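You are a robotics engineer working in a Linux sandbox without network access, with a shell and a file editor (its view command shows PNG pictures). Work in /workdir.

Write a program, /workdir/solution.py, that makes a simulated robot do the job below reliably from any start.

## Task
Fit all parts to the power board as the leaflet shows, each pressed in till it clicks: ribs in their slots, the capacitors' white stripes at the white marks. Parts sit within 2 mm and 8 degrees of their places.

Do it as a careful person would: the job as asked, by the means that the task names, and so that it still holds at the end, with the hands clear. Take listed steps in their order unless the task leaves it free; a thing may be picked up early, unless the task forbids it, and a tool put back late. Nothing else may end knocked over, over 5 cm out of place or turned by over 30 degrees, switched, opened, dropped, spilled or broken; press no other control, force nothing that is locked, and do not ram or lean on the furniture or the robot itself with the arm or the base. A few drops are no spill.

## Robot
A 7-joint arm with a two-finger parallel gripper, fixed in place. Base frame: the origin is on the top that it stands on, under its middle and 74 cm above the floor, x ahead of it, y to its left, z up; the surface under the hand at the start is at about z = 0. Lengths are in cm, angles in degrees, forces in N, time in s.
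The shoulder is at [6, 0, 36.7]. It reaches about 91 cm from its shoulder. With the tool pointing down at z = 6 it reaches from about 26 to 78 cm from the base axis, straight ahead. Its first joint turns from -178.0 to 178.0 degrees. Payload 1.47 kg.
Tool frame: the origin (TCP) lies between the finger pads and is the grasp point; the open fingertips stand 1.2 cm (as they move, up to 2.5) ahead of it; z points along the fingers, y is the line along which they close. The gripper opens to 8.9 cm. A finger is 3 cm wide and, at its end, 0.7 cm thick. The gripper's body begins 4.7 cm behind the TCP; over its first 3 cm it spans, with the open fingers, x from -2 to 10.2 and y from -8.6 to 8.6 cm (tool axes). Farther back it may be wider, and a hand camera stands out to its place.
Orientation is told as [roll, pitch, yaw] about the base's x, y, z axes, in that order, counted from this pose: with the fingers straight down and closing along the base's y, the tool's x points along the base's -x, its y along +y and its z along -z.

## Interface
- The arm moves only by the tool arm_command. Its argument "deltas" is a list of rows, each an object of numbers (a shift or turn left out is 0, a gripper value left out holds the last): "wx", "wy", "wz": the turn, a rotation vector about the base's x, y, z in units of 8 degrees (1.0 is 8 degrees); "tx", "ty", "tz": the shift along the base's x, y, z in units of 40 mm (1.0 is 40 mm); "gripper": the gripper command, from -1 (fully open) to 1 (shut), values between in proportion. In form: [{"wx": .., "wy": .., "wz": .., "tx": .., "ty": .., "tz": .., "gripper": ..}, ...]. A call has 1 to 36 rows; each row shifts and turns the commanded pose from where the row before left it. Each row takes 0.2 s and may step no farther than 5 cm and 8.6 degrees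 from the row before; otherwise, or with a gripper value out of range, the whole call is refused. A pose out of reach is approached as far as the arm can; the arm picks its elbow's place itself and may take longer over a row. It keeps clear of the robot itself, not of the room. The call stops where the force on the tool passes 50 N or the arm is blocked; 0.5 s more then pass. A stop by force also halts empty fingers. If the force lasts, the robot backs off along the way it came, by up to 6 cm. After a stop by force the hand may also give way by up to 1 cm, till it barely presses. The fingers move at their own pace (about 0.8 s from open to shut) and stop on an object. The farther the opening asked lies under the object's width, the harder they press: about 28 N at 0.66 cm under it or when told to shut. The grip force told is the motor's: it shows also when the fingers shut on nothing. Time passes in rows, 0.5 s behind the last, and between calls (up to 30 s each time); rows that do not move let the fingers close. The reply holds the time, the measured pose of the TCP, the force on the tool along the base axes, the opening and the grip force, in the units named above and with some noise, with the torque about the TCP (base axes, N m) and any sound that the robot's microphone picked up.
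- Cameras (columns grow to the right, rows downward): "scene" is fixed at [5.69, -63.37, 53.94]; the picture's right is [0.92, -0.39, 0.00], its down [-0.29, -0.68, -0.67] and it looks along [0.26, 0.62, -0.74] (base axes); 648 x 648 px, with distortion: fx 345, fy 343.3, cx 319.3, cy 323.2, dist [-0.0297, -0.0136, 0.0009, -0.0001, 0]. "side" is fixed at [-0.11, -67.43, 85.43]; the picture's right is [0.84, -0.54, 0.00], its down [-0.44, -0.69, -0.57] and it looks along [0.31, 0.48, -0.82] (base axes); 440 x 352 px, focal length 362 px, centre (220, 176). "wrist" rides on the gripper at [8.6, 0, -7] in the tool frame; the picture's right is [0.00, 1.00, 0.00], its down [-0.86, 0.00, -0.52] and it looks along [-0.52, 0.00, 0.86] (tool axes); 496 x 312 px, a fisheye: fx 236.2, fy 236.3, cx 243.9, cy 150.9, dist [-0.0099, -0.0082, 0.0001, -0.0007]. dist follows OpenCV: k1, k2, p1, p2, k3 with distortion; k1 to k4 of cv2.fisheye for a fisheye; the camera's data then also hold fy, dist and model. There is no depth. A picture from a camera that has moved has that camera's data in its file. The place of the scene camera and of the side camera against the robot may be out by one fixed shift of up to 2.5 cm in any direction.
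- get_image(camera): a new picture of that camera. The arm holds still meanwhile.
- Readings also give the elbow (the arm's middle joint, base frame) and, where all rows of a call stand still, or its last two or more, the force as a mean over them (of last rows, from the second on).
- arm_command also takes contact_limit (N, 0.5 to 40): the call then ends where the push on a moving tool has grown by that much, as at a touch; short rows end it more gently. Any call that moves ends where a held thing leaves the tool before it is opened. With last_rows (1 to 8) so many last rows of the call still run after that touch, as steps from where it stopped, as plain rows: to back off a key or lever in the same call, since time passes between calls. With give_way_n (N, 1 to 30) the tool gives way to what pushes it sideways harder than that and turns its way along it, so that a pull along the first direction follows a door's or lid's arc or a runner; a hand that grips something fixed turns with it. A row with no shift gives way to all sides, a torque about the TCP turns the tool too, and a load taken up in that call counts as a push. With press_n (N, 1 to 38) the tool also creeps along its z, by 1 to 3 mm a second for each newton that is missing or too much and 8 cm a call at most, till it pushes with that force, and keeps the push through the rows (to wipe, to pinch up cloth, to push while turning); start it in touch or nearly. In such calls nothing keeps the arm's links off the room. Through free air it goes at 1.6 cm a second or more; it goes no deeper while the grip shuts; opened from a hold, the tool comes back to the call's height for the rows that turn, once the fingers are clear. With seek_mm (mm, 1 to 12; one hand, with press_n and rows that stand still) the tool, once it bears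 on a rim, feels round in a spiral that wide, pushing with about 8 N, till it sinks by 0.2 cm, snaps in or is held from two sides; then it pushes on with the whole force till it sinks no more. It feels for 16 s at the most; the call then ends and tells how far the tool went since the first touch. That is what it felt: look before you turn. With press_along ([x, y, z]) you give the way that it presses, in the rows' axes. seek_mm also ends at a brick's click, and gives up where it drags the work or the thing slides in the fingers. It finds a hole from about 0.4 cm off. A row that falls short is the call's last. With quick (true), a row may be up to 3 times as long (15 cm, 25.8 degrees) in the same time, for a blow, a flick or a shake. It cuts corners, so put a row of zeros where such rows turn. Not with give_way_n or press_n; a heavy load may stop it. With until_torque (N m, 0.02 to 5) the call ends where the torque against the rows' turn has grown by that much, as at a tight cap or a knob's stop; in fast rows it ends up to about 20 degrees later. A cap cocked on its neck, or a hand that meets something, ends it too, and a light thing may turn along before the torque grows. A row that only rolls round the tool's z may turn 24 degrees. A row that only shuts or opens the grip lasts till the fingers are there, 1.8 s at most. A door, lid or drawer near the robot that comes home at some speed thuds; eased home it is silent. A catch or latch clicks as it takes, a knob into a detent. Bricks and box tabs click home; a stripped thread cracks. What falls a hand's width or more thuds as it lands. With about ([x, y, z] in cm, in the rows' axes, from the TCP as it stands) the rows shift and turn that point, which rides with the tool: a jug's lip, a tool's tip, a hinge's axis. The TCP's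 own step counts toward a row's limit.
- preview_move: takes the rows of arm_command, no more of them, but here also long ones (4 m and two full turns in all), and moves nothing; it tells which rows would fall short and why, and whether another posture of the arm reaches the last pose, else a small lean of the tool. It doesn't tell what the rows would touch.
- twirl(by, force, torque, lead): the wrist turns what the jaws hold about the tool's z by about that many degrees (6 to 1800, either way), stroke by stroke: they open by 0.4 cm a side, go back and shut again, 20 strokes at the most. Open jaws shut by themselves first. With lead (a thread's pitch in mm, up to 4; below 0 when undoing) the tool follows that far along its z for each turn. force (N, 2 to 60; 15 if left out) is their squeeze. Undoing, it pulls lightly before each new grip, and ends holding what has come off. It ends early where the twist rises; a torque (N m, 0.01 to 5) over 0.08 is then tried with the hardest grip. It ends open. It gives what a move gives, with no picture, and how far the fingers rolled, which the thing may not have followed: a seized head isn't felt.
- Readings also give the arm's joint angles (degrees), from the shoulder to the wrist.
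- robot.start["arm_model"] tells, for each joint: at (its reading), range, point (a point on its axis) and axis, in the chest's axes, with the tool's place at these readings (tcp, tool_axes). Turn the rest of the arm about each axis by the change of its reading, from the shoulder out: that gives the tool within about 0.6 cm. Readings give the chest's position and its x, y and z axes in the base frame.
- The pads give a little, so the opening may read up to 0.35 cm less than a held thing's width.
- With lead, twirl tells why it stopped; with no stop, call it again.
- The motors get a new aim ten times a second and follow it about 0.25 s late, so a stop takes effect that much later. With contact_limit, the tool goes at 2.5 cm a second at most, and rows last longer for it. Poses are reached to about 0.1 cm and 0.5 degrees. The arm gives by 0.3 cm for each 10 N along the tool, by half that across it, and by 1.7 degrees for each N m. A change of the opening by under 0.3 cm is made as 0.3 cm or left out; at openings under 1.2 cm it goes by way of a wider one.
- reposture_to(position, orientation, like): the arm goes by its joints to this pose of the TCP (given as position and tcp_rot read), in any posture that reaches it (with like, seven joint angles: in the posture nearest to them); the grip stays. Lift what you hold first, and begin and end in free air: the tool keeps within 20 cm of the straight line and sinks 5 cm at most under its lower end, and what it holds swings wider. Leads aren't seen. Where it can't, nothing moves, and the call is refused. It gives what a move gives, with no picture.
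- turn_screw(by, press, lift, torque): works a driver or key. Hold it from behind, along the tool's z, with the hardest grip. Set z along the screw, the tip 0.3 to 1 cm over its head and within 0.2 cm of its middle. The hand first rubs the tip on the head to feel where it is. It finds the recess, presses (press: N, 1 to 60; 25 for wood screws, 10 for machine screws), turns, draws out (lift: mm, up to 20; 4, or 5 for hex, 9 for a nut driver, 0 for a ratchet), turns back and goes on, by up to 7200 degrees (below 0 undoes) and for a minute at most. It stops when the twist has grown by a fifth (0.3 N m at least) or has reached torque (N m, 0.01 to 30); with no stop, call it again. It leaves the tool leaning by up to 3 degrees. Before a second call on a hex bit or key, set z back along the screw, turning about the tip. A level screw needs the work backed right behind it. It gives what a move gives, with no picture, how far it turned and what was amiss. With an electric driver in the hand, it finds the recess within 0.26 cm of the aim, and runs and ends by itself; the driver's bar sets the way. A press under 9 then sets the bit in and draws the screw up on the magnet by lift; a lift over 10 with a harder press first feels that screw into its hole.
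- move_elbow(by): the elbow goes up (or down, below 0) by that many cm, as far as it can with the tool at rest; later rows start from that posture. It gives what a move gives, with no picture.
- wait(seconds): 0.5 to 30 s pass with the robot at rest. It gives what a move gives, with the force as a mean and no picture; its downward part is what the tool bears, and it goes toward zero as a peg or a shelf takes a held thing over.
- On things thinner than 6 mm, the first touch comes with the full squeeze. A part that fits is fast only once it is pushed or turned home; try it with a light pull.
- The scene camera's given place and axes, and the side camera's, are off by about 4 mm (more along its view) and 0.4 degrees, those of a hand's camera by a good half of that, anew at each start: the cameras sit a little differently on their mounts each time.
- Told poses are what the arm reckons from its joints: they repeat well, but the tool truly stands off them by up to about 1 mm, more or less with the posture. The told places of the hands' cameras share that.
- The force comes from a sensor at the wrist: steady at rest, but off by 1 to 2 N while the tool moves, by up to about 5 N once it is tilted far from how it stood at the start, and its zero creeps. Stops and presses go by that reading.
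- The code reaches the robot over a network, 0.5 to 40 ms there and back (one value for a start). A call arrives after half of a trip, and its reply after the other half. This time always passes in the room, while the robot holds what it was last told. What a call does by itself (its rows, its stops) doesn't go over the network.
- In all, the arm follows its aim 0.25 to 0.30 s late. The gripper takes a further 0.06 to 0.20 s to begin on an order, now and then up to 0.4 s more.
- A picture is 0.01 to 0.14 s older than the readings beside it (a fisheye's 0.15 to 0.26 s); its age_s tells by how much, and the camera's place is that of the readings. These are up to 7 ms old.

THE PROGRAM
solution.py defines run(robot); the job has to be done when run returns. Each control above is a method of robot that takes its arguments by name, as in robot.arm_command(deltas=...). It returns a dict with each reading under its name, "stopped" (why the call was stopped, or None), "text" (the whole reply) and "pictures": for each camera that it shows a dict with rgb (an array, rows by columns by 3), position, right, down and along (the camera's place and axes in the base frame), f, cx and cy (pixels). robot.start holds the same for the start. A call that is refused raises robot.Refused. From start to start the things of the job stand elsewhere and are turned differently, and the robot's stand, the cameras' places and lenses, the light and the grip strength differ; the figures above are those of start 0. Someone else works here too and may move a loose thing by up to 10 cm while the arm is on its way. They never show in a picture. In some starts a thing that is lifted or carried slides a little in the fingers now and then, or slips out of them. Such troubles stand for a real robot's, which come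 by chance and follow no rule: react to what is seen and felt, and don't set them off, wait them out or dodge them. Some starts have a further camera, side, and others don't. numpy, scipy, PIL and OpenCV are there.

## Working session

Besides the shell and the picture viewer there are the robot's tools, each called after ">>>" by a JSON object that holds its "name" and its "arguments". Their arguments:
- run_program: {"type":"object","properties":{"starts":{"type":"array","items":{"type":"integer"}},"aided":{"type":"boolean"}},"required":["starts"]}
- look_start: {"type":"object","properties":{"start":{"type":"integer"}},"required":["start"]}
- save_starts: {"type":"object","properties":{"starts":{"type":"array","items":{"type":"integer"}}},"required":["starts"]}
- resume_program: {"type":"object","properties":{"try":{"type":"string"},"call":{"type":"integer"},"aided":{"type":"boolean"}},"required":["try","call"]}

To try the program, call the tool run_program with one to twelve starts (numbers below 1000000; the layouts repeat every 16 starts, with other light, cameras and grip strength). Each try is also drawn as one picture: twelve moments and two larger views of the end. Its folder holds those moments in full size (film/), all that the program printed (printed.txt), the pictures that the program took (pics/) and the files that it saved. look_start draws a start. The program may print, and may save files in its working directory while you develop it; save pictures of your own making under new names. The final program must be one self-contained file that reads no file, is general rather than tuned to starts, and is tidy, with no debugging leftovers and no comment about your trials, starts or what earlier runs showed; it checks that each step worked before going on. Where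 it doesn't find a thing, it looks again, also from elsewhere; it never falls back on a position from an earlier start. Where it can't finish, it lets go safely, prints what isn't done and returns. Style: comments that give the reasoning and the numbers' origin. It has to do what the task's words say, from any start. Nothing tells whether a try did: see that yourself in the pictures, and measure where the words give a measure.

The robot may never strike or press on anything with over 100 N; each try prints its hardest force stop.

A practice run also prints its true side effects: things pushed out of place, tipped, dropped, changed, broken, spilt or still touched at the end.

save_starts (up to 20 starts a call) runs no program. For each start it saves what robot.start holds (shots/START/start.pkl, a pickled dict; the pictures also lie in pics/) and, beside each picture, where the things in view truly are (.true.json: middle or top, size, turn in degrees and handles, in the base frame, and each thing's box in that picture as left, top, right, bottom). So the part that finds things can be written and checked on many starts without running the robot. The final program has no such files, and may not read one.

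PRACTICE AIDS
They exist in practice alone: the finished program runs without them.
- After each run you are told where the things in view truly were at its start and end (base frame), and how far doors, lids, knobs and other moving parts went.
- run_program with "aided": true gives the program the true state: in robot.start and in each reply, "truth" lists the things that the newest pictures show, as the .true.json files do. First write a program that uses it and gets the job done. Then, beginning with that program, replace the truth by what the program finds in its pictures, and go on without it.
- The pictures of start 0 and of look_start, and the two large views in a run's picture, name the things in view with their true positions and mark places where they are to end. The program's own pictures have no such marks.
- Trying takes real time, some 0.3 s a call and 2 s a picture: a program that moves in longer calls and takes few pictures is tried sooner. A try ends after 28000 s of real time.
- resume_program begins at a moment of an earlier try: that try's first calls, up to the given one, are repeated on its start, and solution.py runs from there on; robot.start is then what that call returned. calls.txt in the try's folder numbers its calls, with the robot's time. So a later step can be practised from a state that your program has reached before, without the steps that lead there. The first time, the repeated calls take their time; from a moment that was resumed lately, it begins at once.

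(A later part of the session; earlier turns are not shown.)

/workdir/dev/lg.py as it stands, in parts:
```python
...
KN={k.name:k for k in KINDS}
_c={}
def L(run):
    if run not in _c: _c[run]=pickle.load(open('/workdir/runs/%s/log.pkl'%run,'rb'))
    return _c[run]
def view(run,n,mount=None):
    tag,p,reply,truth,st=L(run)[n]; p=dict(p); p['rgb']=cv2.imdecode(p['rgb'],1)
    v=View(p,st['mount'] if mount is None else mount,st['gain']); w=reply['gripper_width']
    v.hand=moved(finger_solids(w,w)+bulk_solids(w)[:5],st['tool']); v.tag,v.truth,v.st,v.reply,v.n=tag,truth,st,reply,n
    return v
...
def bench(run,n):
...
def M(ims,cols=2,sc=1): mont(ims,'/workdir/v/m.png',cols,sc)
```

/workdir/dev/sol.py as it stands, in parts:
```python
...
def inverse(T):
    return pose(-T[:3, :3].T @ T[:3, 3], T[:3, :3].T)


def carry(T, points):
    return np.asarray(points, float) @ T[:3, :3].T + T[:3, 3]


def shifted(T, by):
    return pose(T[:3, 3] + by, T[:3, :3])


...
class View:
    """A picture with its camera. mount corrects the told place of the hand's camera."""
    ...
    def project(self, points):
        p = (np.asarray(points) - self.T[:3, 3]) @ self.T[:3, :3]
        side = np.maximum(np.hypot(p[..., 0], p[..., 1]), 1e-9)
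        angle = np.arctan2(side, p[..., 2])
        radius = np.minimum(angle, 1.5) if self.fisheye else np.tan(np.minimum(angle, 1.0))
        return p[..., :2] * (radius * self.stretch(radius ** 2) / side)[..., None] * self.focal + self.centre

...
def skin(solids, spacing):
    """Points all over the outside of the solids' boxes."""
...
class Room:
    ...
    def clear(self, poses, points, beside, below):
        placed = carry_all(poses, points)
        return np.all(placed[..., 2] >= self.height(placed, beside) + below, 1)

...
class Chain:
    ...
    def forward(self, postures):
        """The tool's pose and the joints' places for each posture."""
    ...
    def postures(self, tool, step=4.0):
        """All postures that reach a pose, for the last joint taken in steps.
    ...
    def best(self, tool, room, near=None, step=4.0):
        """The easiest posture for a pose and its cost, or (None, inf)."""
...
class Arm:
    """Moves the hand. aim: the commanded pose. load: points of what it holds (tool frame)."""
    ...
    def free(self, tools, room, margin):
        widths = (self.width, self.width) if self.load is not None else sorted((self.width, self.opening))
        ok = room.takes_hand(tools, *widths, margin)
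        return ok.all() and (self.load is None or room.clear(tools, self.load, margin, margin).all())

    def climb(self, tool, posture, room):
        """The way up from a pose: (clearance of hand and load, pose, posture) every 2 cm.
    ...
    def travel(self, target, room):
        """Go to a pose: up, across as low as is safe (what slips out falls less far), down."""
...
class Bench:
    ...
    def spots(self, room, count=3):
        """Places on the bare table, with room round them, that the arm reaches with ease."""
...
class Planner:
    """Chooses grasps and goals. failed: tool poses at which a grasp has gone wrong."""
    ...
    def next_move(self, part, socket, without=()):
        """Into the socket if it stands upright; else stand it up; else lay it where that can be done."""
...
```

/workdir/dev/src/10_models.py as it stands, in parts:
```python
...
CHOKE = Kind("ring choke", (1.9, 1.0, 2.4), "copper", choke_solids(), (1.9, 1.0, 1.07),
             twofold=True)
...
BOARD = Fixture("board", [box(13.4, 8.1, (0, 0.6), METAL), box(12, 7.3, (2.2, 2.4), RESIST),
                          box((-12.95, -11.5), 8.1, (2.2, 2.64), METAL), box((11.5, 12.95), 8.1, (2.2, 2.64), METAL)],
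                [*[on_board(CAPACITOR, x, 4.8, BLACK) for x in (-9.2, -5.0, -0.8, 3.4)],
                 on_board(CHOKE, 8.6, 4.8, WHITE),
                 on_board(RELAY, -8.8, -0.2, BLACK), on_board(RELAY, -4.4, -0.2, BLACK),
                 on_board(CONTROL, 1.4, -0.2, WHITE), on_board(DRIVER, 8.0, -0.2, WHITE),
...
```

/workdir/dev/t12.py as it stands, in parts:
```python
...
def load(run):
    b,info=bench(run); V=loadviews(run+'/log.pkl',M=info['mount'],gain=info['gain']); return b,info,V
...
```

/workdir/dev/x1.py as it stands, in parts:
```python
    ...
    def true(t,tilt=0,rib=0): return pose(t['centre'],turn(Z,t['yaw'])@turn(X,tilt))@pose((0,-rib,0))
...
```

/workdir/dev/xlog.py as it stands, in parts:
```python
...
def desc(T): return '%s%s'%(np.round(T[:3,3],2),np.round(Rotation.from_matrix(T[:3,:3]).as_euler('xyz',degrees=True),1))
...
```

```bash
cd /workdir/dev; grep -n -E "SURVEY|: |END" /workdir/runs/013_start1/printed.txt | grep -v "press " | cut -c1-330 | head -50
```

```text
1:  91 SURVEY #17 mount [-0.35  0.09 -0.28][-0.2  0.1  0.2] ['[ 24.73 -23.49  -0.  ][   0.1   -0.1 -135.2]', '[38.73 -2.16 -0.  ][   0.     0.  -136.1]', '[  7.37 -42.57  -0.  ][   0.     0.  -112.3]'] ['dri', 'con', 'ora', 'ora', 'yel', 'ora', 'rin', 'cap', 'cap'] real 104
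86:capacitor: no free way
88:No view from there: no free way
89: 631 SURVEY #87 mount [-0.24  0.12 -0.28][-0.1 -0.2  0.3] ['[ 24.68 -23.54  -0.01][   0.    -0.3 -135.4]', '[38.62 -2.24 -0.  ][   0.     0.  -136.9]', '[  7.25 -42.52  -0.  ][   0.     0.  -112.6]'] ['dri', 'con', 'ora', 'ora', 'ora', 'yel', 'rin'] real 568
148:capacitor: no free way
150:1006 SURVEY #143 mount [-0.24  0.15 -0.28][-0.1 -0.2  0.3] ['[ 24.66 -23.55  -0.  ][   0.    -0.4 -135.4]', '[38.56 -2.19 -0.  ][   0.     0.  -137.3]', '[  7.34 -42.57  -0.  ][   0.     0.  -112.7]'] ['ora', 'dri', 'ora', 'yel', 'ora', 'con', 'cap'] real 884
153:capacitor: the capacitor isn't where it was
154:1111 SURVEY #163 mount [-0.26  0.16 -0.28][-0.  -0.1  0.3] ['[ 24.67 -23.54  -0.01][   0.    -0.4 -135.4]', '[38.54 -2.2  -0.  ][   0.     0.  -137.2]', '[  7.36 -42.57  -0.  ][   0.     0.  -112.7]'] ['ora', 'dri', 'ora', 'yel', 'ora', 'con', 'cap'] real 968
196:ring choke: the way it sits in the fingers leaves them no room
198:1413 SURVEY #208 mount [-0.22  0.12 -0.25][-0.1 -0.2  0.4] ['[ 24.64 -23.56  -0.01][  -0.    -0.5 -135.4]', '[38.51 -2.22 -0.  ][   0.     0.  -137.2]', '[  7.17 -42.51  -0.  ][   0.     0.  -112.7]'] ['con', 'dri', 'ora', 'yel', 'ora', 'ora'] real 1202
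260:relay: it didn't click
261:1773 SURVEY #261 mount [-0.36  0.01 -0.09][-0.5  0.  -0.7] ['[ 24.78 -23.55  -0.  ][   0.6   -0.2 -134.3]', '[38.55 -2.17 -0.  ][   0.    0. -136.]', '[  7.24 -42.51  -0.  ][   0.     0.  -111.5]'] ['con', 'dri', 'ora', 'yel', 'ora', 'ora'] real 1462
292:relay: no relay is to be seen
293:2536 SURVEY #376 mount [-0.34  0.14 -0.3 ][-0.1  0.1  0. ] ['[ 24.74 -23.5   -0.  ][   0.1   -0.1 -135. ]', '[38.55 -2.21 -0.  ][   0.     0.  -136.8]', '[  7.32 -42.56  -0.  ][   0.     0.  -112.1]'] ['dri', 'con', 'ora', 'ora', 'ora', 'yel'] real 2090
299:relay: can't get a view
300:2752 SURVEY #412 mount [-0.16  0.14 -0.27][-0.1 -0.3  0.4] ['[ 24.64 -23.57  -0.01][   0.1   -0.5 -135.6]', '[38.55 -2.2  -0.  ][   0.     0.  -137.5]', '[  7.34 -42.57  -0.  ][   0.     0.  -113.2]'] ['ora', 'dri', 'ora', 'yel', 'ora', 'con'] real 2275
318:relay: can't get a view
319:3207 SURVEY #485 mount [-0.22  0.09 -0.29][-0.1 -0.1  0.5] ['[ 24.56 -23.57  -0.01][  -0.2   -0.5 -135.6]', '[38.51 -2.24 -0.  ][   0.     0.  -137.4]', '[  7.34 -42.61  -0.  ][   0.     0.  -112.8]'] ['dri', 'con', 'ora', 'ora', 'yel', 'ora'] real 2615
341:No view from there: no free way
342:No view from there: no free way
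351:relay: no relay is to be seen
352:3872 SURVEY #595 mount [-0.18  0.13 -0.26][-0.1 -0.3  0.4] ['[ 24.64 -23.58  -0.01][   0.    -0.5 -135.5]', '[38.54 -2.23 -0.  ][   0.     0.  -137.3]', '[  7.25 -42.5   -0.  ][   0.     0.  -112.8]'] ['dri', 'con', 'yel', 'ora', 'ora', 'ora'] real 3138
380:relay: no relay is to be seen
381:4636 SURVEY #700 mount [-0.3   0.15 -0.27][-0.1 -0.   0.1] ['[ 24.64 -23.55  -0.01][  -0.    -0.5 -135.2]', '[38.53 -2.23 -0.  ][   0.     0.  -136.9]', '[  7.27 -42.54  -0.  ][   0.     0.  -112.4]'] ['dri', 'con', 'ora', 'ora', 'yel', 'ora'] real 3824
405:No view from there: no free way
411:relay: no relay is to be seen
412:5555 SURVEY #812 mount [-0.16  0.12 -0.24][-0.1 -0.4  0.4] ['[ 24.64 -23.56  -0.01][   0.    -0.5 -135.5]', '[38.52 -2.22 -0.  ][   0.     0.  -137.4]', '[  7.17 -42.49  -0.  ][   0.     0.  -112.9]'] ['con', 'dri', 'yel', 'ora', 'ora', 'ora'] real 4716
431:relay: the relay isn't where it was
432:6003 SURVEY #883 mount [-0.32  0.2  -0.32][0.  0.  0.1] ['[ 24.71 -23.5   -0.  ][  -0.    -0.2 -135.1]', '[38.55 -2.21 -0.  ][   0.     0.  -136.9]', '[  7.33 -42.55  -0.  ][   0.     0.  -112.3]'] ['dri', 'con', 'ora', 'ora', 'ora', 'yel'] real 5093
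448:relay: the relay isn't where it was
449:No view from there: no free way
450:No view from there: no free way
451:No view from there: no free way
452:No view from there: no free way
453:No view from there: no free way
454:No view from there: no free way
463:<run_path>.Changed: the relay isn't where it was
469:    try: j.run()
490:<run_path>.Trouble: can't get a view
492:6278 END fitted 7 real 5336
```

View /workdir/start0/pics/000_scene.png

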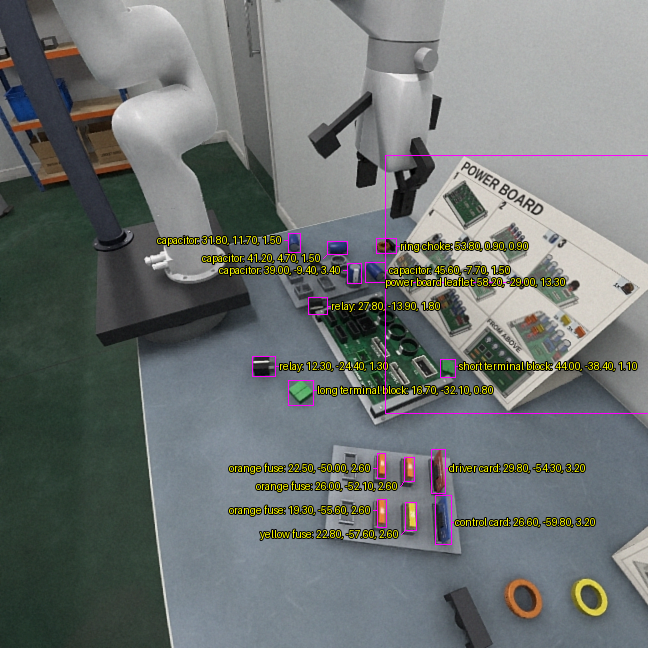

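```bash
cd /workdir/dev; for s in 6 12; do echo == $s; grep -n -E "SURVEY|: |END" /workdir/runs/013_start$s/printed.txt | grep -v "press " | cut -c1-300 | head -24; done; sed -n 78,88p /workdir/runs/013_start1/printed.txt | cut -c1-200
```

```text
== 6
1:  84 SURVEY #16 mount [-0.11  0.09 -0.06][-0.   0.   0.1] ['[ 35.98 -34.02  -0.  ][   0.1   -0.1 -179.8]', '[ 59.76 -32.67  -0.  ][   0.     0.  -179.8]', '[ 10.69 -23.33  -0.  ][   0.     0.  -153.2]'] ['rel?', 'sho?', 'ora', 'ora', 'dri', 'yel', 'ora', 'con', 'rin', 'cap'] real 105
153:capacitor: the capacitor isn't where it was
154: 961 SURVEY #141 mount [-0.12  0.16 -0.08][0.1 0.  0.1] ['[ 35.94 -33.98   0.  ][  -0.1   -0.1 -179.8]', '[ 59.6  -32.66  -0.  ][  0.    0.  179.3]', '[ 10.68 -23.33  -0.  ][   0.     0.  -153.2]'] ['sho?', 'ora', 'ora', 'yel', 'ora', 'dri', 'con', 'rin'] real 840
227:ring choke: stopped in row 17: the arm was blocked; the commanded pose is now the measured one
229:1397 SURVEY #204 mount [-0.24  0.17 -0.13][ 0.2  0.3 -0.2] ['[ 35.98 -34.    -0.  ][   0.1   -0.1 -179.3]', '[ 59.56 -32.63  -0.  ][   0.    0. -180.]', '[ 10.68 -23.32  -0.  ][   0.     0.  -152.7]'] ['sho?', 'dri', 'ora', 'yel', 'ora', 'ora', 'con'] real 1174
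330:driver card: stopped in row 7: the force on the tool passed its limit at 53 N (the readings are from after the stop); the commanded pose is now the measured one
332:1952 SURVEY #275 mount [-0.25 -0.16  0.08][-0.8  0.4 -0.2] ['[ 35.81 -34.01   0.03][  -0.2   -1.  -179.1]', '[ 59.55 -32.58  -0.  ][   0.     0.  -179.9]', '[ 10.7  -23.34  -0.  ][   0.     0.  -152.5]'] ['rel', 'ora', 'yel', 'ora', 'ora'] real 1601
405:short terminal block: the short terminal block isn't where it was
406:2313 SURVEY #327 mount [ 0.29 -0.32  0.26][-0.9 -1.   0.6] ['[ 35.9  -34.16   0.  ][  0.3  -0.2 179.2]', '[ 59.53 -32.59  -0.  ][  0.    0.  178.6]', '[ 10.62 -23.34  -0.  ][   0.     0.  -153.9]'] [] real 1858
424:short terminal block: it didn't click
425:2505 SURVEY #360 mount [ 0.  -0.2  0.1][-0.6 -0.5  0.2] ['[ 36.01 -34.14   0.  ][  0.4  -0.2 179.8]', '[ 59.54 -32.61  -0.  ][  0.    0.  179.3]', '[ 10.66 -23.38  -0.  ][   0.     0.  -153.2]'] [] real 1989
428:short terminal block: no short terminal block is to be seen
429:2627 SURVEY #385 mount [-0.25  0.06 -0.13][-0.1  0.3 -0.5] ['[ 36.   -33.98  -0.  ][   0.2   -0.1 -179.2]', '[ 59.55 -32.62  -0.  ][   0.     0.  -179.6]', '[ 10.68 -23.34  -0.  ][   0.     0.  -152.3]'] [] real 2071
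432:short terminal block: no short terminal block is to be seen
433:2753 SURVEY #410 mount [-0.29 -0.27  0.07][-1.   0.4 -0.8] ['[ 35.83 -33.97   0.03][   0.    -0.9 -178.6]', '[ 59.57 -32.56  -0.  ][   0.     0.  -179.2]', '[ 10.63 -23.33  -0.  ][   0.     0.  -151.8]'] [] real 2157
436:short terminal block: no short terminal block is to be seen
437:2879 SURVEY #435 mount [-0.3   0.06 -0.04][-0.2  0.4 -0.4] ['[ 35.86 -33.97   0.  ][  -0.1   -0.3 -179.2]', '[ 59.58 -32.59  -0.  ][   0.     0.  -179.7]', '[ 10.69 -23.35  -0.  ][   0.     0.  -152.3]'] [] real 2245
477:Not done: short terminal block
478:3063 END fitted 14 real 2378
== 12
1:  82 SURVEY #15 mount [ 0.07  0.31 -0.1 ][ 0.4 -0.1  0. ] ['[38.97 34.06 -0.  ][-0.2  0.  -0.3]', '[15.16 32.8  -0.  ][0.  0.  0.1]', '[61.83 25.91 -0.  ][0. 0. 4.]'] ['lon', 'sho', 'dri', 'yel', 'ora', 'ora', 'ora', 'con', 'cap', 'rel', 'cap'] real 96
162:relay: the way it sits in the fingers leaves them no room
164: 923 SURVEY #125 mount [-0.02  0.32 -0.14][ 0.4  0.1 -0.5] ['[38.99 34.05 -0.  ][-0.2 -0.1  0.3]', '[15.15 32.79 -0.  ][0.  0.  0.6]', '[61.82 25.93 -0.  ][0.  0.  4.5]'] ['dri', 'lon', 'con', 'sho', 'ora', 'yel', 'ora', 'ora'] real 762
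165:relay: can't get a view
166:1019 SURVEY #144 mount [ 0.02  0.31 -0.14][ 0.4  0.1 -0.4] ['[38.97 34.06 -0.  ][-0.1 -0.1  0.3]', '[15.15 32.78 -0.  ][0.  0.  0.5]', '[61.79 25.95 -0.  ][0.  0.  4.3]'] ['lon', 'con', 'dri', 'ora', 'sho', 'yel', 'ora', 'ora'] real 846
167:relay: can't get a view
168:1116 SURVEY #163 mount [ 0.03  0.3  -0.15][ 0.4  0.1 -0.4] ['[38.98 34.07 -0.  ][-0.1 -0.1  0.2]', '[15.16 32.79 -0.  ][0.  0.  0.4]', '[61.81 25.92 -0.  ][0.  0.  4.3]'] ['lon', 'con', 'dri', 'sho', 'ora', 'yel', 'ora', 'ora'] real 925
169:relay: can't get a view
170:1214 SURVEY #182 mount [ 0.04  0.31 -0.15][ 0.4  0.1 -0.3] ['[38.98 34.07 -0.  ][-0.1 -0.1  0.1]', '[15.15 32.79 -0.  ][0.  0.  0.3]', '[61.78 25.97 -0.  ][0.  0.  4.3]'] ['lon', 'dri', 'con', 'sho', 'ora', 'yel', 'ora', 'ora'] real 1007
171:relay: can't get a view
172:1309 SURVEY #201 mount [ 0.    0.31 -0.14][ 0.4  0.2 -0.5] ['[38.99 34.07 -0.  ][-0.1 -0.1  0.3]', '[15.09 32.79 -0.  ][0.  0.  0.6]', '[61.82 25.92 -0.  ][0.  0.  4.4]'] ['dri', 'lon', 'con', 'yel', 'sho', 'ora', 'ora', 'ora'] real 1087
173:relay: can't get a view
174:1404 SURVEY #220 mount [ 0.04  0.29 -0.13][ 0.3  0.1 -0.3] ['[38.99 34.06 -0.  ][-0.1 -0.1  0.1]', '[15.15 32.78 -0.  ][0.  0.  0.3]', '[61.8  25.94 -0.  ][0.  0.  4.4]'] ['lon', 'dri', 'con', 'sho', 'ora', 'yel', 'ora', 'ora', 'dri?'] real 1168
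175:relay: can't get a view
176:1500 SURVEY #239 mount [-0.05  0.31 -0.13][ 0.4  0.3 -0.5] ['[38.99 34.06 -0.  ][-0.2 -0.1  0.4]', '[15.16 32.79 -0.  ][0.  0.  0.7]', '[61.82 25.9  -0.  ][0.  0.  4.6]'] ['lon', 'dri', 'con', 'sho', 'ora', 'yel', 'ora', 'ora'] real 1247
177:relay: can't get a view
178:1592 SURVEY #258 mount [ 0.07  0.29 -0.14][ 0.4  0.  -0.4] ['[38.98 34.07 -0.  ][-0.1 -0.1  0.2]', '[15.16 32.81 -0.  ][0.  0.  0.4]', '[61.78 25.93 -0.  ][0.  0.  4.4]'] ['lon', 'dri', 'con', 'ora', 'sho', 'yel', 'ora', 'ora'] real 1323
179:relay: can't get a view
180:1687 SURVEY #277 mount [ 0.06  0.34 -0.15][ 0.5  0.1 -0.4] ['[38.99 34.08 -0.  ][-0.1 -0.1  0.2]', '[15.15 32.81 -0.  ][0.  0.  0.4]', '[61.79 25.94 -0.  ][0.  0.  4.4]'] ['lon', 'dri', 'con', 'sho', 'yel', 'ora', 'ora', 'ora'] real 1401
181:relay: can't get a view
182:1784 SURVEY #296 mount [ 0.03  0.32 -0.14][ 0.4  0.1 -0.4] ['[38.98 34.07 -0.  ][-0.1 -0.1  0.2]', '[15.15 32.8  -0.  ][0.  0.  0.4]', '[61.81 25.94 -0.  ][0.  0.  4.4]'] ['con', 'lon', 'dri', 'ora', 'sho', 'yel', 'ora', 'ora'] real 1479
183:relay: can't get a view
184:1879 SURVEY #315 mount [ 0.02  0.31 -0.14][ 0.4  0.1 -0.4] ['[38.98 34.06 -0.  ][-0.2 -0.1  0.3]', '[15.15 32.79 -0.  ][0.  0.  0.4]', '[61.78 25.92 -0.  ][0.  0.  4.4]'] ['lon', 'dri', 'con', 'ora', 'sho', 'yel', 'ora', 'ora'] real 1559
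186:relay: can't get a view
 498   hold #62 sh 0.33 e 0.90 d [-0.01 -0.01  0.82  1.32] ERR[-0.45 -0.09  0.02] tilt 1/3 yaw 6
 498   socket d [-0.05 -0.13] e 0.70
 502   let go at [46.05 -3.81  4.3 ] f [ 0.  1. -0.]
 516 EXAMINE [46. -4.  3.] #63-65 capac ERR[-0.22 -0.05 -0.08] tilt 59/60 yaw 21 []
 516 TAKE capacitor at [45. -4.  3.] cost 8.0 w 3.0 mg 0.60 lean 14->45 ring nests up
 528   hover #66 sh 0.32 e 0.66 moved [-0.05 -0.01 -0.11] ERR[-0.26 -0.06 -0.2 ] tilt 59/60 yaw 31
 536   hold #67 sh 0.45 e 0.61 d [-0.09  0.02 -0.82  2.19] ERR[-0.34 -0.04 -0.19] tilt 58/60 yaw 31
 536   took w 2.99 grip 28
capacitor: no free way
 536   let go at [44.96 -3.94  5.61] f [ 0. -0.  0.]
No view from there: no free way
```

```bash
cd /workdir/dev; cat > t40.py <<'E'
from lg import *
run='013_start1'
b=bench(run,67); st=L(run)[67][4]; a=b.arm
print(desc(a.tool),a.joints, st['held'])
kind=KN[st['held']]; a.load=carry(st['hold'],skin(kind.solids,.8)); a.opening=0
room=b.room()
way=a.climb(a.tool,a.joints,room)
for c,t,q in way: print(round(c,1),t[:3,3],q)
print(a.chain.low,a.chain.high)
print([ (p.kind.name,p.T[:3,3]) for p in b.parts]); print([(x.hue,x.place,x.real) for x in b.blobs if x.real])
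print('free here',a.free(a.tool[None],room,0.15))
run='013_start12'
b=bench(run,125); print([ (p.kind.name,p.T[:3,3]) for p in b.parts]); print([(x.hue,x.place,x.strength,x.real) for x in b.blobs])
print(L(run)[124][3] and [(t['name'],t['centre'],t['tilt']) for t in L(run)[124][3] if 'relay' in t['name']])
E
python3 t40.py; sed -n 150,166p /workdir/runs/013_start12/printed.txt | cut -c1-200
```

```text
[43.35 -4.28  7.78] rot [180.  -13.6  11.3] [  7.7  17.9  -4.  148.1  79.8   3.  -86.8] capacitor
3.3 [43.35 -4.28  7.78] [  7.7  17.9  -4.  148.1  79.8   3.  -86.8]
[-165. -106. -165.   32. -140.  -85. -165.] [165. 108. 165. 153. 140. 168. 165.]
[('driver card', array([ 14.381, -41.997,   3.193])), ('control card', array([ 11.955, -47.907,   3.173])), ('orange fuse', array([  4.308, -44.73 ,   2.577])), ('orange fuse', array([  6.741, -38.83 ,   2.589])), ('yellow fuse', array([  8.008, -46.25 ,   2.57 ])), ('orange fuse', array([ 10.443, -40.354,   2.593])), ('ring choke', array([30.023,  5.03 ,  1.34 ])), ('capacitor', array([ 34.641, -20.401,   4.889])), ('capacitor', array([ 31.663, -23.363,   4.895]))]
[('green', array([ 27.529, -34.874,   1.   ]), np.True_), ('blue', array([ 55.129, -16.874,   1.6  ]), np.True_), ('black', array([23.329, -6.074,  1.   ]), np.True_), ('green', array([ 11.329, -15.674,   1.   ]), np.True_), ('yellow', array([ -3.671, -58.874,   1.   ]), np.True_), ('copper', array([ -5.471, -51.074,   1.6  ]), np.True_), ('red', array([-14.471, -57.674,   1.6  ]), np.True_), ('black', array([-19.271, -52.874,   1.6  ]), np.True_), ('copper', array([ -7.871, -52.874,   1.   ]), np.True_), ('black', array([56.929, -6.074,  1.   ]), np.True_), ('black', array([-13.871, -49.874,   3.4  ]), np.True_), ('black', array([ 6.529, 25.726,  1.6  ]), np.True_),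 ('black', array([ 8.929, 23.926,  4.   ]), np.True_), ('black', array([-11.471, -45.674,   1.6  ]), np.True_), ('yellow', array([ -1.871, -58.274,   5.8  ]), np.True_), ('copper', array([-12.071, -56.474,   3.4  ]), np.True_)]
free here True
[('capacitor', array([29.754, 38.811,  4.854])), ('capacitor', array([33.953, 38.835,  4.865])), ('capacitor', array([38.153, 38.859,  4.876])), ('capacitor', array([42.353, 38.884,  4.887])), ('ring choke', array([47.553, 38.914,  4.801])), ('relay', array([30.184, 33.811,  4.274])), ('driver card', array([58.126, 31.884,  3.214])), ('long terminal block', array([72.761, 27.06 ,  0.635])), ('control card', array([64.552, 32.387,  3.198])), ('short terminal block', array([56.88 , 15.621,  1.125])), ('orange fuse', array([58.455, 27.612,  2.615])), ('yellow fuse', array([64.835, 28.126,  2.615])), ('orange fuse', array([58.771, 23.637,  2.596])), ('orange fuse', array([65.178, 24.138,  2.605]))]
[('black', array([11.14 , 32.088,  2.4  ]), np.float32(0.15675348), np.False_), ('black', array([12.34 , 26.088,  2.   ]), np.float32(0.07357252), np.False_), ('black', array([18.34 , 26.088,  2.4  ]), np.float32(0.057366237), np.False_), ('black', array([11.54 , 29.288,  5.6  ]), np.float32(0.0542454), np.False_), ('black', array([17.54 , 38.888,  1.6  ]), np.float32(0.05003432), np.False_), ('black', array([13.94 , 39.288,  2.   ]), np.float32(0.044795893), np.False_), ('black', array([ 9.94 , 39.288,  2.   ]), np.float32(0.042943705), np.False_), ('black', array([11.54 , 38.888,  3.6  ]), np.float32(0.040364966), np.False_), ('black', array([53.873, 31.371,  1.2  ]), np.float32(0.2265996), np.False_), ('black', array([53.473, 28.971,  3.6  ]), np.float32(0.20759238), np.False_), ('black', array([64.273, 30.171,  4.4  ]), np.float32(0.119190805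), np.False_), ('black', array([57.473, 34.971,  1.2  ]), np.float32(0.09492313), np.False_), ('black', array([58.673, 19.371,  1.6  ]), np.float32(0.0692473), np.False_), ('black', array([61.473, 35.371,  1.2  ]), np.float32(0.066572055), np.False_), ('black', array([72.673, 21.771,  4.4  ]), np.float32(0.044737082), np.False_), ('black', array([55.873, 35.771,  6.   ]), np.float32(0.043977223), np.False_), ('black', array([65.073, 35.771,  1.6  ]), np.float32(0.040753108), np.False_), ('copper', array([79.861, 31.382,  1.6  ]), np.float32(0.59871835), np.True_), ('yellow', array([84.061, 39.182,  1.   ]), np.float32(0.55100226), np.True_), ('black', array([88.261, 22.982,  1.   ]), np.float32(0.5492152), np.True_), ('black', array([87.661, 51.182,  1.6  ]), np.float32(0.45060915), np.True_), ('yellow', array([82.261, 37.382,  5.2  ]), np.float32(0.41286808), np.True_), ('red', array([88.861, 30.782,  1.6  ]), np.float32(0.37436742), np.True_), ('black', array([31.861, 54.782,  2.2  ]), np.float32(0.33708695), np.True_), ('black', array([77.461, 24.182,  1.   ]), np.float32(0.26586872), np.True_), ('black', array([46.861, 17.582,  1.6  ]), np.float32(0.25324625), np.True_), ('black', array([26.461, 48.182,  2.2  ]), np.float32(0.14940085), np.False_), ('black', array([88.261, 31.982,  5.8  ]), np.float32(0.13269907), np.False_), ('black', array([80.461, 31.382,  2.8  ]), np.float32(0.0779225), np.False_), ('black', array([87.661, 31.982,  1.   ]), np.float32(0.063823946), np.False_), ('black', array([23.461, -8.818,  3.4  ]), np.float32(0.06141259), np.False_), ('black', array([19.261,  0.782,  5.8  ]), np.float32(0.057801995), np.False_), ('black', array([60.061, -7.018,  5.2  ]), np.float32(0.056746267), np.False_), ('copper', array([89.461, 31.382,  4.6  ]), np.float32(0.052773576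), np.False_), ('black', array([90.061, 32.582,  1.6  ]), np.float32(0.047794975), np.False_), ('copper', array([88.861, 30.782,  1.   ]), np.float32(0.04584478), np.False_)]
[('relay', [47.0, 17.2, 1.9], 0), ('relay', [30.2, 34.0, 4.3], 0)]
 775   press 9 f [-1. -1.  5.] off [0.08 0.13 0.58]   
 776   press 19 f [-2. -2. 18.] off [0.09 0.14 0.56]   
 778   hold #99 sh 0.21 e 0.79 d [ 0.17 -0.19 -0.17  0.23] ERR[-0.06 -0.22 -0.01] tilt 2/2 yaw -0
 778   let go at [30.14 33.78  4.99] f [1. 1. 3.]
 786   press 12 f [-1.  2.  7.] off [30.37 34.31  9.22]   
 788   press 24 f [-2. -0. 20.] off [30.37 34.38  8.66] heard: snap  
 799 EXAMINE [34. 22.  2.] #100-102 relay ERR[-0.03 -0.    0.04] tilt 90/90 yaw 0 []
 799 TAKE relay at [34. 21.  1.] cost 8.3 w 2.8 mg 0.40 lean 45->45 table up
 810   hover #103 sh 0.32 e 0.92 moved [-0.03  0.15 -0.03] ERR[-0.05  0.15  0.01] tilt 90/90 yaw -0
 817   hold #104 sh 0.18 e 0.96 d [-0.15  0.42  7.45  0.12] ERR[ 0.03 -0.03 -0.46] tilt 97/90 yaw 0
 817   took w 2.80 grip 28
 825   hold #105 sh 0.07 e 0.96 d [ 0.04 -0.02 -0.61  0.24] ERR[-0.33  0.14 -0.06] tilt 1/8 yaw -1
relay: the way it sits in the fingers leaves them no room
 825   let go at [46.49 17.49  3.14] f [-0.  0.  1.]
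 923 SURVEY #125 mount [-0.02  0.32 -0.14][ 0.4  0.1 -0.5] ['[38.99 34.05 -0.  ][-0.2 -0.1  0.3]', '[15.15 32.79 -0.  ][0.  0.  0.6]', '[61.82 25.93 -0.  ][0.  0.  4.5]'] ['dri', 'lon', 'con', 'sho', 
relay: can't get a view
1019 SURVEY #144 mount [ 0.02  0.31 -0.14][ 0.4  0.1 -0.4] ['[38.97 34.06 -0.  ][-0.1 -0.1  0.3]', '[15.15 32.78 -0.  ][0.  0.  0.5]', '[61.79 25.95 -0.  ][0.  0.  4.3]'] ['lon', 'con', 'dri', 'ora', 
```

```bash
cd /workdir/dev; sed -n 218,229p /workdir/runs/013_start6/printed.txt | cut -c1-200; grep -n -i "block" /workdir/runs/013_start6/calls.txt | head; head -3 /workdir/runs/013_start6/calls.txt | cut -c1-300; cat >> t40.py <<'E'
print()
run='013_start6'
for n in (183,184,185):
    e=L(run)[n]; print(n,e[0],e[2]['time_s'],desc(e[4]['tool']),e[4]['joints'])
run='013_start1'; b=bench(run,67); a=b.arm
for aside in (0,1,2.5,4):
    t=shifted(a.tool,2*Z+aside*X); q=a.chain.postures(t,1.); d=np.linalg.norm(q-a.joints,axis=1); print(aside,len(q),d.min(),q[d.argmin()])
print(a.chain.best(a.tool,b.room()))
for n in (65,66,67): print(L(run)[n][4]['joints'])
E
python3 t40.py | tail -13
```

```text
1260   hold #182 sh 0.20 e 0.87 d [ 0.07 -0.06  0.17 -1.42] ERR[-0.23  0.04 -0.11] tilt 1/1 yaw 3
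1260   let go at [ 32.37 -38.86   5.29] f [ 1. -2.  3.]
1269   press 11 f [-1.  1.  7.] off [ 32.62 -39.01  10.31]   
1270   press 23 f [-1.  1. 21.] off [ 32.66 -39.13  10.22]   
1272   press 31 f [-1.  2. 28.] off [ 32.68 -38.91   9.82] heard: snap  
1276 TAKE ring choke at [ 54. -23.   1.] cost 12.2 w 3.6 mg 0.10 lean 65->45 table up
1284   hover #183 sh 0.47 e 0.64 moved [-0.11 -0.05 -0.36] ERR[-0.04 -0.06 -0.37] tilt 111/109 yaw -1
1291   hold #184 sh 0.43 e 0.58 d [ 0.06 -0.11  0.18 -0.27] ERR[-0.04  0.07 -0.31] tilt 111/109 yaw -0
1291   took w 3.69 grip 28
ring choke: stopped in row 17: the arm was blocked; the commanded pose is now the measured one
1304   let go at [  6.9  -46.46   6.27] f [-0.  1. -1.]
1397 SURVEY #204 mount [-0.24  0.17 -0.13][ 0.2  0.3 -0.2] ['[ 35.98 -34.    -0.  ][   0.1   -0.1 -179.3]', '[ 59.56 -32.63  -0.  ][   0.    0. -180.]', '[ 10.68 -23.32  -0.  ][   0.     0.  -152.7]']
1 3.2 s arm_command
2 3.2 s get_image
3 7.4 s arm_command
[('relay', [47.0, 17.2, 1.9], 0), ('relay', [30.2, 34.0, 4.3], 0)]

183 run/run/fill/g/take 1284.3 [ 53.79 -20.48   6.87] rot [165.5 -64.  -45. ] [ 57.9  86.  -49.7 132.4  42.1 -18.4  58.2]
184 run/run/fill/g/take 1290.8 [ 53.29 -20.68   5.49] rot [165.5 -63.9 -45. ] [ 57.2  87.8 -48.2 131.6  43.1 -19.3  58.9]
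185 recover/g/survey/overlook/look_from 1313.2 [ 53.29 -29.06  31.95] rot [180.  -47.1 -31.4] [-37.9   0.5   6.  142.6  -1.5 -10.2   1.1]
0 151 23.456600354354997 [ 14.7    12.811 -12.031 151.908  65.588   4.974 -73.   ]
1 163 26.427224709733576 [ 15.778  13.939 -13.461 150.363  63.501   5.744 -71.   ]
2.5 200 30.696725721564952 [ 16.428  15.599 -14.655 148.009  60.321   6.796 -68.   ]
4 222 34.70139013398137 [ 18.3    17.448 -16.975 145.397  58.457   8.273 -66.   ]
(array([  2.595,  17.668,   1.061, 148.526,  77.446,   1.525, -85.   ]), np.float64(1.840947690998812))
[-35.9  11.4  30.9 146.2 -51.2  23.3 -78.5]
[ 13.8  12.5 -11.3 152.   64.3   4.9 -72. ]
[  7.7  17.9  -4.  148.1  79.8   3.  -86.8]
```

```bash
cd /workdir/dev; awk '$2>1283 && $2<1315' /workdir/runs/013_start6/calls.txt | cut -c1-200; cat > t41.py <<'E'
from lg import *
run='013_start6'
b=bench(run,184); st=L(run)[184][4]; a=b.arm
kind=KN[st['held']]; a.load=carry(st['hold'],skin(kind.solids,.8)); a.opening=0
room=b.room()
print(b.spots(room))
print(desc(st['hold']))
v=view(run,184); print([(t['name'],t['centre']) for t in v.truth])
print(pickle.load(open('/workdir/shots/6/start.pkl','rb'))['arm_model']['range'])
E
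python3 t41.py; ls /workdir/runs/013_start6/ /workdir/runs/013_start6/film; ls /workdir/shots/6/pics
```

```text
790 1284.3 s arm_command
791 1284.3 s get_image
792 1285.3 s arm_command
793 1287.5 s arm_command
794 1288.6 s arm_command
795 1290.8 s arm_command
796 1290.8 s get_image
797 1294.7 s arm_command
798 1296.4 s reposture_to
799 1298.2 s reposture_to
800 1300.4 s reposture_to
801 1304.2 s arm_command
802 1305.4 s arm_command
803 1307.1 s arm_command
804 1308.6 s arm_command
805 1309.8 s reposture_to
806 1312.3 s reposture_to
807 1313.2 s arm_command
808 1313.3 s get_image
809 1314.9 s arm_command
810 1314.9 s get_image
[(array([ 50.5, -12. ,   0. ]), np.float64(0.6681638788443293)), (array([  7.5, -45.5,   0. ]), np.float64(0.8145621571053144)), (array([52., -2.,  0.]), np.float64(0.8990740771172324))]
[-0.92 -0.    2.76] rot [133.2   0.  -90. ]
[('capacitor', [41.0, -38.8, 4.9]), ('capacitor', [36.8, -38.9, 4.9]), ('capacitor', [45.2, -38.9, 4.9]), ('capacitor', [32.6, -38.9, 4.9]), ('ring choke', [54.2, -22.6, 3.9]), ('relay', [65.8, -21.7, 1.6]), ('relay', [44.5, -20.7, 1.3]), ('control card', [10.8, -30.5, 3.2]), ('driver card', [16.5, -27.7, 3.2]), ('orange fuse', [14.5, -23.7, 2.6]), ('orange fuse', [7.0, -23.0, 2.6]), ('yellow fuse', [8.8, -26.6, 2.6]), ('orange fuse', [12.7, -20.1, 2.6]), ('short terminal block', [17.1, -31.3, 1.4]), ('long terminal block', [4.2, -56.7, 0.8]), ('kitting block', [59.6, -32.7, 1.3])]
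[[-175.0, 175.0], [-116.0, 118.0], [-175.0, 175.0], [-3.0, 181.0], [-175.0, 175.0], [-95.0, 178.0], [-175.0, 175.0]]
/workdir/runs/013_start6/:
calls.txt
film
film.png
log.pkl
pics
printed.txt
solution.py
table.pkl

/workdir/runs/013_start6/film:
00_0s.png
01_55s.png
02_171s.png
03_277s.png
04_432s.png
05_670s.png
06_1030s.png
07_1269s.png
08_1574s.png
09_1941s.png
10_2653s.png
11_3063s.png
000_scene.json
000_scene.png
000_scene.true.json
000_side.json
000_side.png
000_side.true.json
000_wrist.json
000_wrist.png
000_wrist.true.json
```

```bash
cd /workdir/dev; cat >> t41.py <<'E'
ims=[cv2.imread('/workdir/runs/013_start6/film/07_1269s.png'),cv2.imread('/workdir/shots/6/pics/000_scene.png')]
print([i.shape for i in ims]); print([desc(T) for T in st['leaflets']],desc(st['wall']))
M([cv2.resize(i,(560,int(560*i.shape[0]/i.shape[1]))) for i in ims],2,1)
print(json.dumps([(t['name'],t.get('centre',t.get('top'))) for t in json.load(open('/workdir/shots/6/pics/000_scene.true.json')) if not any(k in t['name'] for k in('fuse','capac','card','relay'))]) if 0 else open('/workdir/shots/6/pics/000_scene.true.json').read()[:100])
E
sed -i '1a import json' t41.py; python3 t41.py | tail -3
```

```text
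[(400, 640, 3), (648, 648, 3)]
['[ 37.16 -54.15  13.19] rot [  63.2    0.  -179.8]', '[ 37.19 -63.47  13.25] rot [   0.     0.  -179.8]', '[-29.53 -60.92  13.19] rot [ 63.2   0.  167.4]', '[-31.56 -70.01  13.25] rot [  0.    0.  167.4]'] [ 36.04 -77.54  45.  ] rot [   0.     0.  -179.8]
{"time_s": 0.0, "things": [{"name": "capacitor", "centre": [71.7, -44.4, 1.5], "size": [3.0, 3.0, 5.
```

View /workdir/v/m.png

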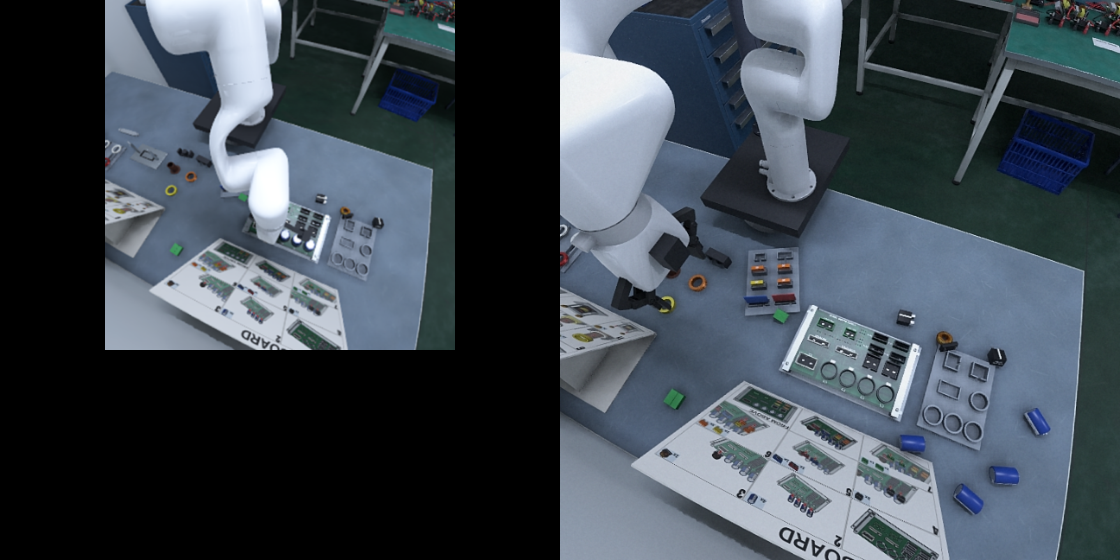

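```bash
cd /workdir/dev; cat > t42.py <<'E'
from lg import *
run='013_start6'
b=bench(run,183); pl=Planner(b); part=[p for p in b.parts if p.kind is CHOKE][0]
m=pl.next_move(part,BOARD.sockets[4]); print(m.cost,desc(m.goal.T),desc(m.goal.T@m.G))
b=bench(run,184); st=L(run)[184][4]; a=b.arm
a.load=carry(st['hold'],skin(CHOKE.solids,.8)); a.opening=0; a.robot.T=a.tool
room=b.room()
_n=Arm.note
def note(s,r): _n(s,r); print(desc(s.tool),s.joints.round(0),s.robot.calls[-1:])
Arm.note=note
a.travel(shifted(m.goal.T,1.3*Z)@inverse(st['hold']),room)
print(a.chain.forward(a.joints[None])[1][0].round(0))
E
python3 t42.py
```

```text
12.214946228541587 [ 50.5 -12.    2.4] rot [  0.   0. 120.] [ 52.43 -10.89   3.78] rot [180.  45.  30.]
[ 53.29 -20.68  23.49] rot [165.5 -63.9 -45. ] [ 68.  63. -69. 146.  36. -13.  41.] ['rows10']
[ 53.58 -10.69   6.75] rot [150.5   8.3 -11.3] [ 41.  52. -46. 112.  12.  43.   2.] ['swing']
[ 52.78 -10.67  24.92] rot [180.   46.8  30. ] [ 15.  42. -23.  79. -12. 100. -36.] ['swing']
[ 52.79 -10.68   4.92] rot [180.   46.8  30. ] [  9.  61. -15.  78. -11.  82. -28.] ['rows12']
[[ 6.  0. 37.]
 [ 6.  0. 37.]
 [31.  4. 51.]
 [34.  3. 47.]
 [63. -1. 27.]
 [63. -1. 27.]
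 [62. -5. 15.]]
```

```bash
cd /workdir/dev; sed -i 's/^b=bench(run,183); pl=Planner(b);/b=bench(run,183); b.spots=lambda room:[(np.array([7.,-46.5,0]),0.8)]; pl=Planner(b);/' t42.py; python3 t42.py; grep -n "blocked" /workdir/runs/*/printed.txt | cut -c1-200
```

```text
12.290708177594777 [  7.  -46.5   2.4] rot [  0.   0. -60.] [  5.07 -47.61   3.78] rot [-180.   45. -150.]
[ 53.29 -20.68  33.49] rot [165.5 -63.9 -45. ] [ 79.  58. -88. 146.  34.  -2.  31.] ['rows15']
[ 36.26 -32.47  14.62] rot [167.5 -17.7 -89.5] [ 32.  41. -69. 135.  30.  34.  34.] ['swing']
[ 26.85 -31.67  16.77] rot [ 164.5   20.4 -121. ] [-14.  23. -50. 124.  27.  69.  37.] ['swing']
[  4.71 -47.82  34.92] rot [ 180.    46.8 -150. ] [-100.   28.  -10.   82.   34.  108.   39.] ['swing']
[  4.71 -47.82   4.92] rot [-180.    46.8 -150. ] [-103.   54.   -4.   89.   34.   78.   24.] ['rows17']
[[  6.   0.  37.]
 [  6.   0.  37.]
 [  1. -23.  54.]
 [ -0. -26.  50.]
 [ -8. -52.  27.]
 [ -8. -52.  27.]
 [ -5. -53.  15.]]
/workdir/runs/013_start6/printed.txt:227:ring choke: stopped in row 17: the arm was blocked; the commanded pose is now the measured one
```

```bash
cd /workdir/dev; cat > t43.py <<'E'
from lg import *
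import json
run='013_start6'
s=pickle.load(open('/workdir/shots/6/start.pkl','rb')); v=View(s['pictures']['scene'])
th=json.load(open('/workdir/shots/6/pics/000_scene.true.json'))['things']
print([(t['name'],t.get('centre',t.get('top')),t.get('yaw')) for t in th if not any(k in t['name'] for k in('fuse','capac','card','relay'))])
im=v.rgb[...,::-1].copy()
for n,col in((20,(0,0,255)),(184,(0,255,0))):
  st=L(run)[n][4]; print([desc(T) for T in st['leaflets'][::2]])
  for T in st['leaflets'][::2]:
    c=carry(T,[(-21,-14.85,0),(21,-14.85,0),(21,14.85,0),(-21,14.85,0),(-21,-14.85,0)])
    p=np.vstack([np.linspace(a,b,20) for a,b in zip(c,c[1:])]); cv2.polylines(im,[v.project(p).astype(np.int32)],False,col,1)
M([im],1,1)
E
python3 t43.py
```

```text
[('ring choke', [54.4, -22.7, 1.5], -147.0), ('short terminal block', [17.1, -31.3, 1.4], 79.0), ('long terminal block', [4.2, -56.7, 0.8], -5.0), ('copper winding', [-6.5, -31.3, 0.7], -180.0)]
['[ 37.21 -54.4   13.19] rot [  63.2    0.  -179.6]', '[-30.39 -52.23  13.19] rot [ 63.2   0.  177.2]']
['[ 37.16 -54.15  13.19] rot [  63.2    0.  -179.8]', '[-29.53 -60.92  13.19] rot [ 63.2   0.  167.4]']
```

View /workdir/v/m.png

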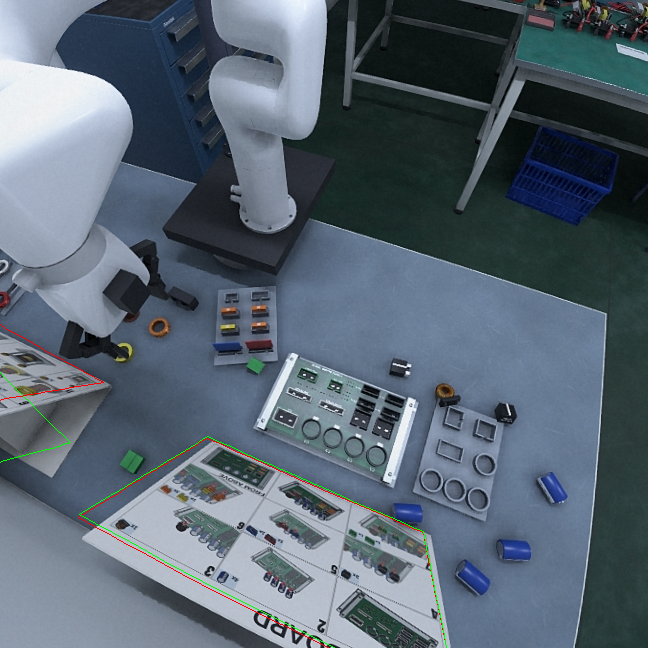

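```bash
cd /workdir/dev; cat > t44.py <<'E'
from lg import *
import collections
for run in ('013_start1','013_start6','013_start12','012_start3'):
    d=collections.defaultdict(list)
    try: log=L(run)
    except Exception as e: print(run,e); continue
    for e in log:
        for t in e[3]:
            if not any(k in t['name'] for k in('fuse','capac','card','relay','termi','choke')):
                d[t['name']].append(tuple(t.get('centre',t.get('top')))+(t.get('yaw'),))
    print(run,{k:sorted(set(v))[:4] for k,v in d.items()})
    _c.clear() if 0 else None
    import lg; lg._c.clear()
E
python3 t44.py; cat /workdir/runs/013*/printed.txt | grep seek | sed -e 's/.*\] *\(heard[^s]*snap\)\? *\(stopped in row [0-9]*: \)\?//' | cut -c1-150 | sort | uniq -c; grep -h seek /workdir/runs/013*/printed.txt | cut -c1-170 | head -30
```

```text
013_start1 {'kitting block': [(7.3, -42.4, 1.4, -112.0), (38.6, -2.1, 1.3, -137.0), (38.7, -2.2, 1.3, -137.0), (38.7, -2.1, 1.3, -137.0)], 'power board leaflet': [(41.8, -40.4, 13.3, -135.0)], 'ferrite core': [(-18.9, -51.1, 1.6, -127.0), (-11.8, -44.8, 1.6, -141.0)], 'copper winding': [(-7.2, -51.5, 0.7, -135.0)], 'taped winding': [(-4.4, -60.0, 0.6, -135.0)], 'transformer leaflet': [(-6.3, -85.0, 13.3, -135.0)], 'coil former': [(-13.6, -57.1, 2.2, -135.0)]}
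013_start6 {'copper winding': [(-6.5, -31.3, 0.7, -180.0)], 'kitting block': [(10.7, -23.3, 1.4, -153.0), (59.6, -32.8, 1.3, 179.0), (59.6, -32.7, 1.3, 179.0), (59.7, -32.8, 1.3, 179.0)], 'power board leaflet': [(37.1, -57.3, 13.3, 180.0), (37.2, -57.1, 13.3, -180.0)], 'taped winding': [(-10.5, -39.3, 0.6, -180.0)]}
013_start12 {'kitting block': [(15.2, 32.8, 1.3, 0.0), (61.9, 25.8, 1.4, 4.0)], 'power board leaflet': [(46.4, 55.0, 13.3, 2.0)]}
012_start3 {'kitting block': [(21.4, 61.9, 1.3, -64.0), (25.5, 16.9, 1.4, -90.0)], 'copper winding': [(31.3, -1.5, 0.7, -90.0)], 'power board leaflet': [(58.2, 41.0, 13.3, -90.0)]}
     14 
 186   press 8 seek f [-1.  0.  6.] off [-0.47  0.17  0.04]  stopped in row 6: it sank and bears again, or is held from two sides; the commanded pose is now the measured 
 295   press 8 seek f [-0.  0.  7.] off [-0.03  0.14  0.81]   []
 351   press 8 seek f [-0.  1.  6.] off [-0.47 -0.26  0.11]  stopped in row 6: it sank and bears again, or is held from two sides; the commanded pose is now the measured 
 755   press 8 seek f [ 1. -0.  7.] off [0.16 0.41 0.58]   []
 218   press 8 seek f [ 1. -1.  7.] off [-0.41  0.68  0.99]   []
 375   press 8 seek f [-0. -1.  6.] off [ 0.32 -0.4   0.08]  stopped in row 6: it sank and bears again, or is held from two sides; the commanded pose is now the measured 
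 500   press 8 seek f [-0. -0.  6.] off [ 0.19 -0.43  0.09]  stopped in row 6: it sank and bears again, or is held from two sides; the commanded pose is now the measured 
1062   press 8 seek f [-2.  0.  5.] off [0.17 0.38 0.01]  stopped in row 6: it sank and bears again, or is held from two sides; the commanded pose is now the measured one
1157   press 8 seek f [-0.  2.  7.] off [-0.37 -0.63  0.94]   []
1731   press 12 seek f [-1.  1.  7.] off [ 0.25 -0.02  0.69]  stopped in row 6: it sank and bears again, or is held from two sides; the commanded pose is now the measured
1798   press 52 seek f [-0.  1.  8.] off [0.02 0.44 1.59]   []
1817   press 57 seek f [-0.  1.  7.] off [-0.32  0.34  1.59]   []
1838   press 55 seek f [-1.  2. 12.] off [-0.08  0.09  0.88]  stopped in row 6: it sank and bears again, or is held from two sides; the commanded pose is now the measured
1857   press 59 seek f [-0.  1.  8.] off [0.01 0.25 0.84]   []
```

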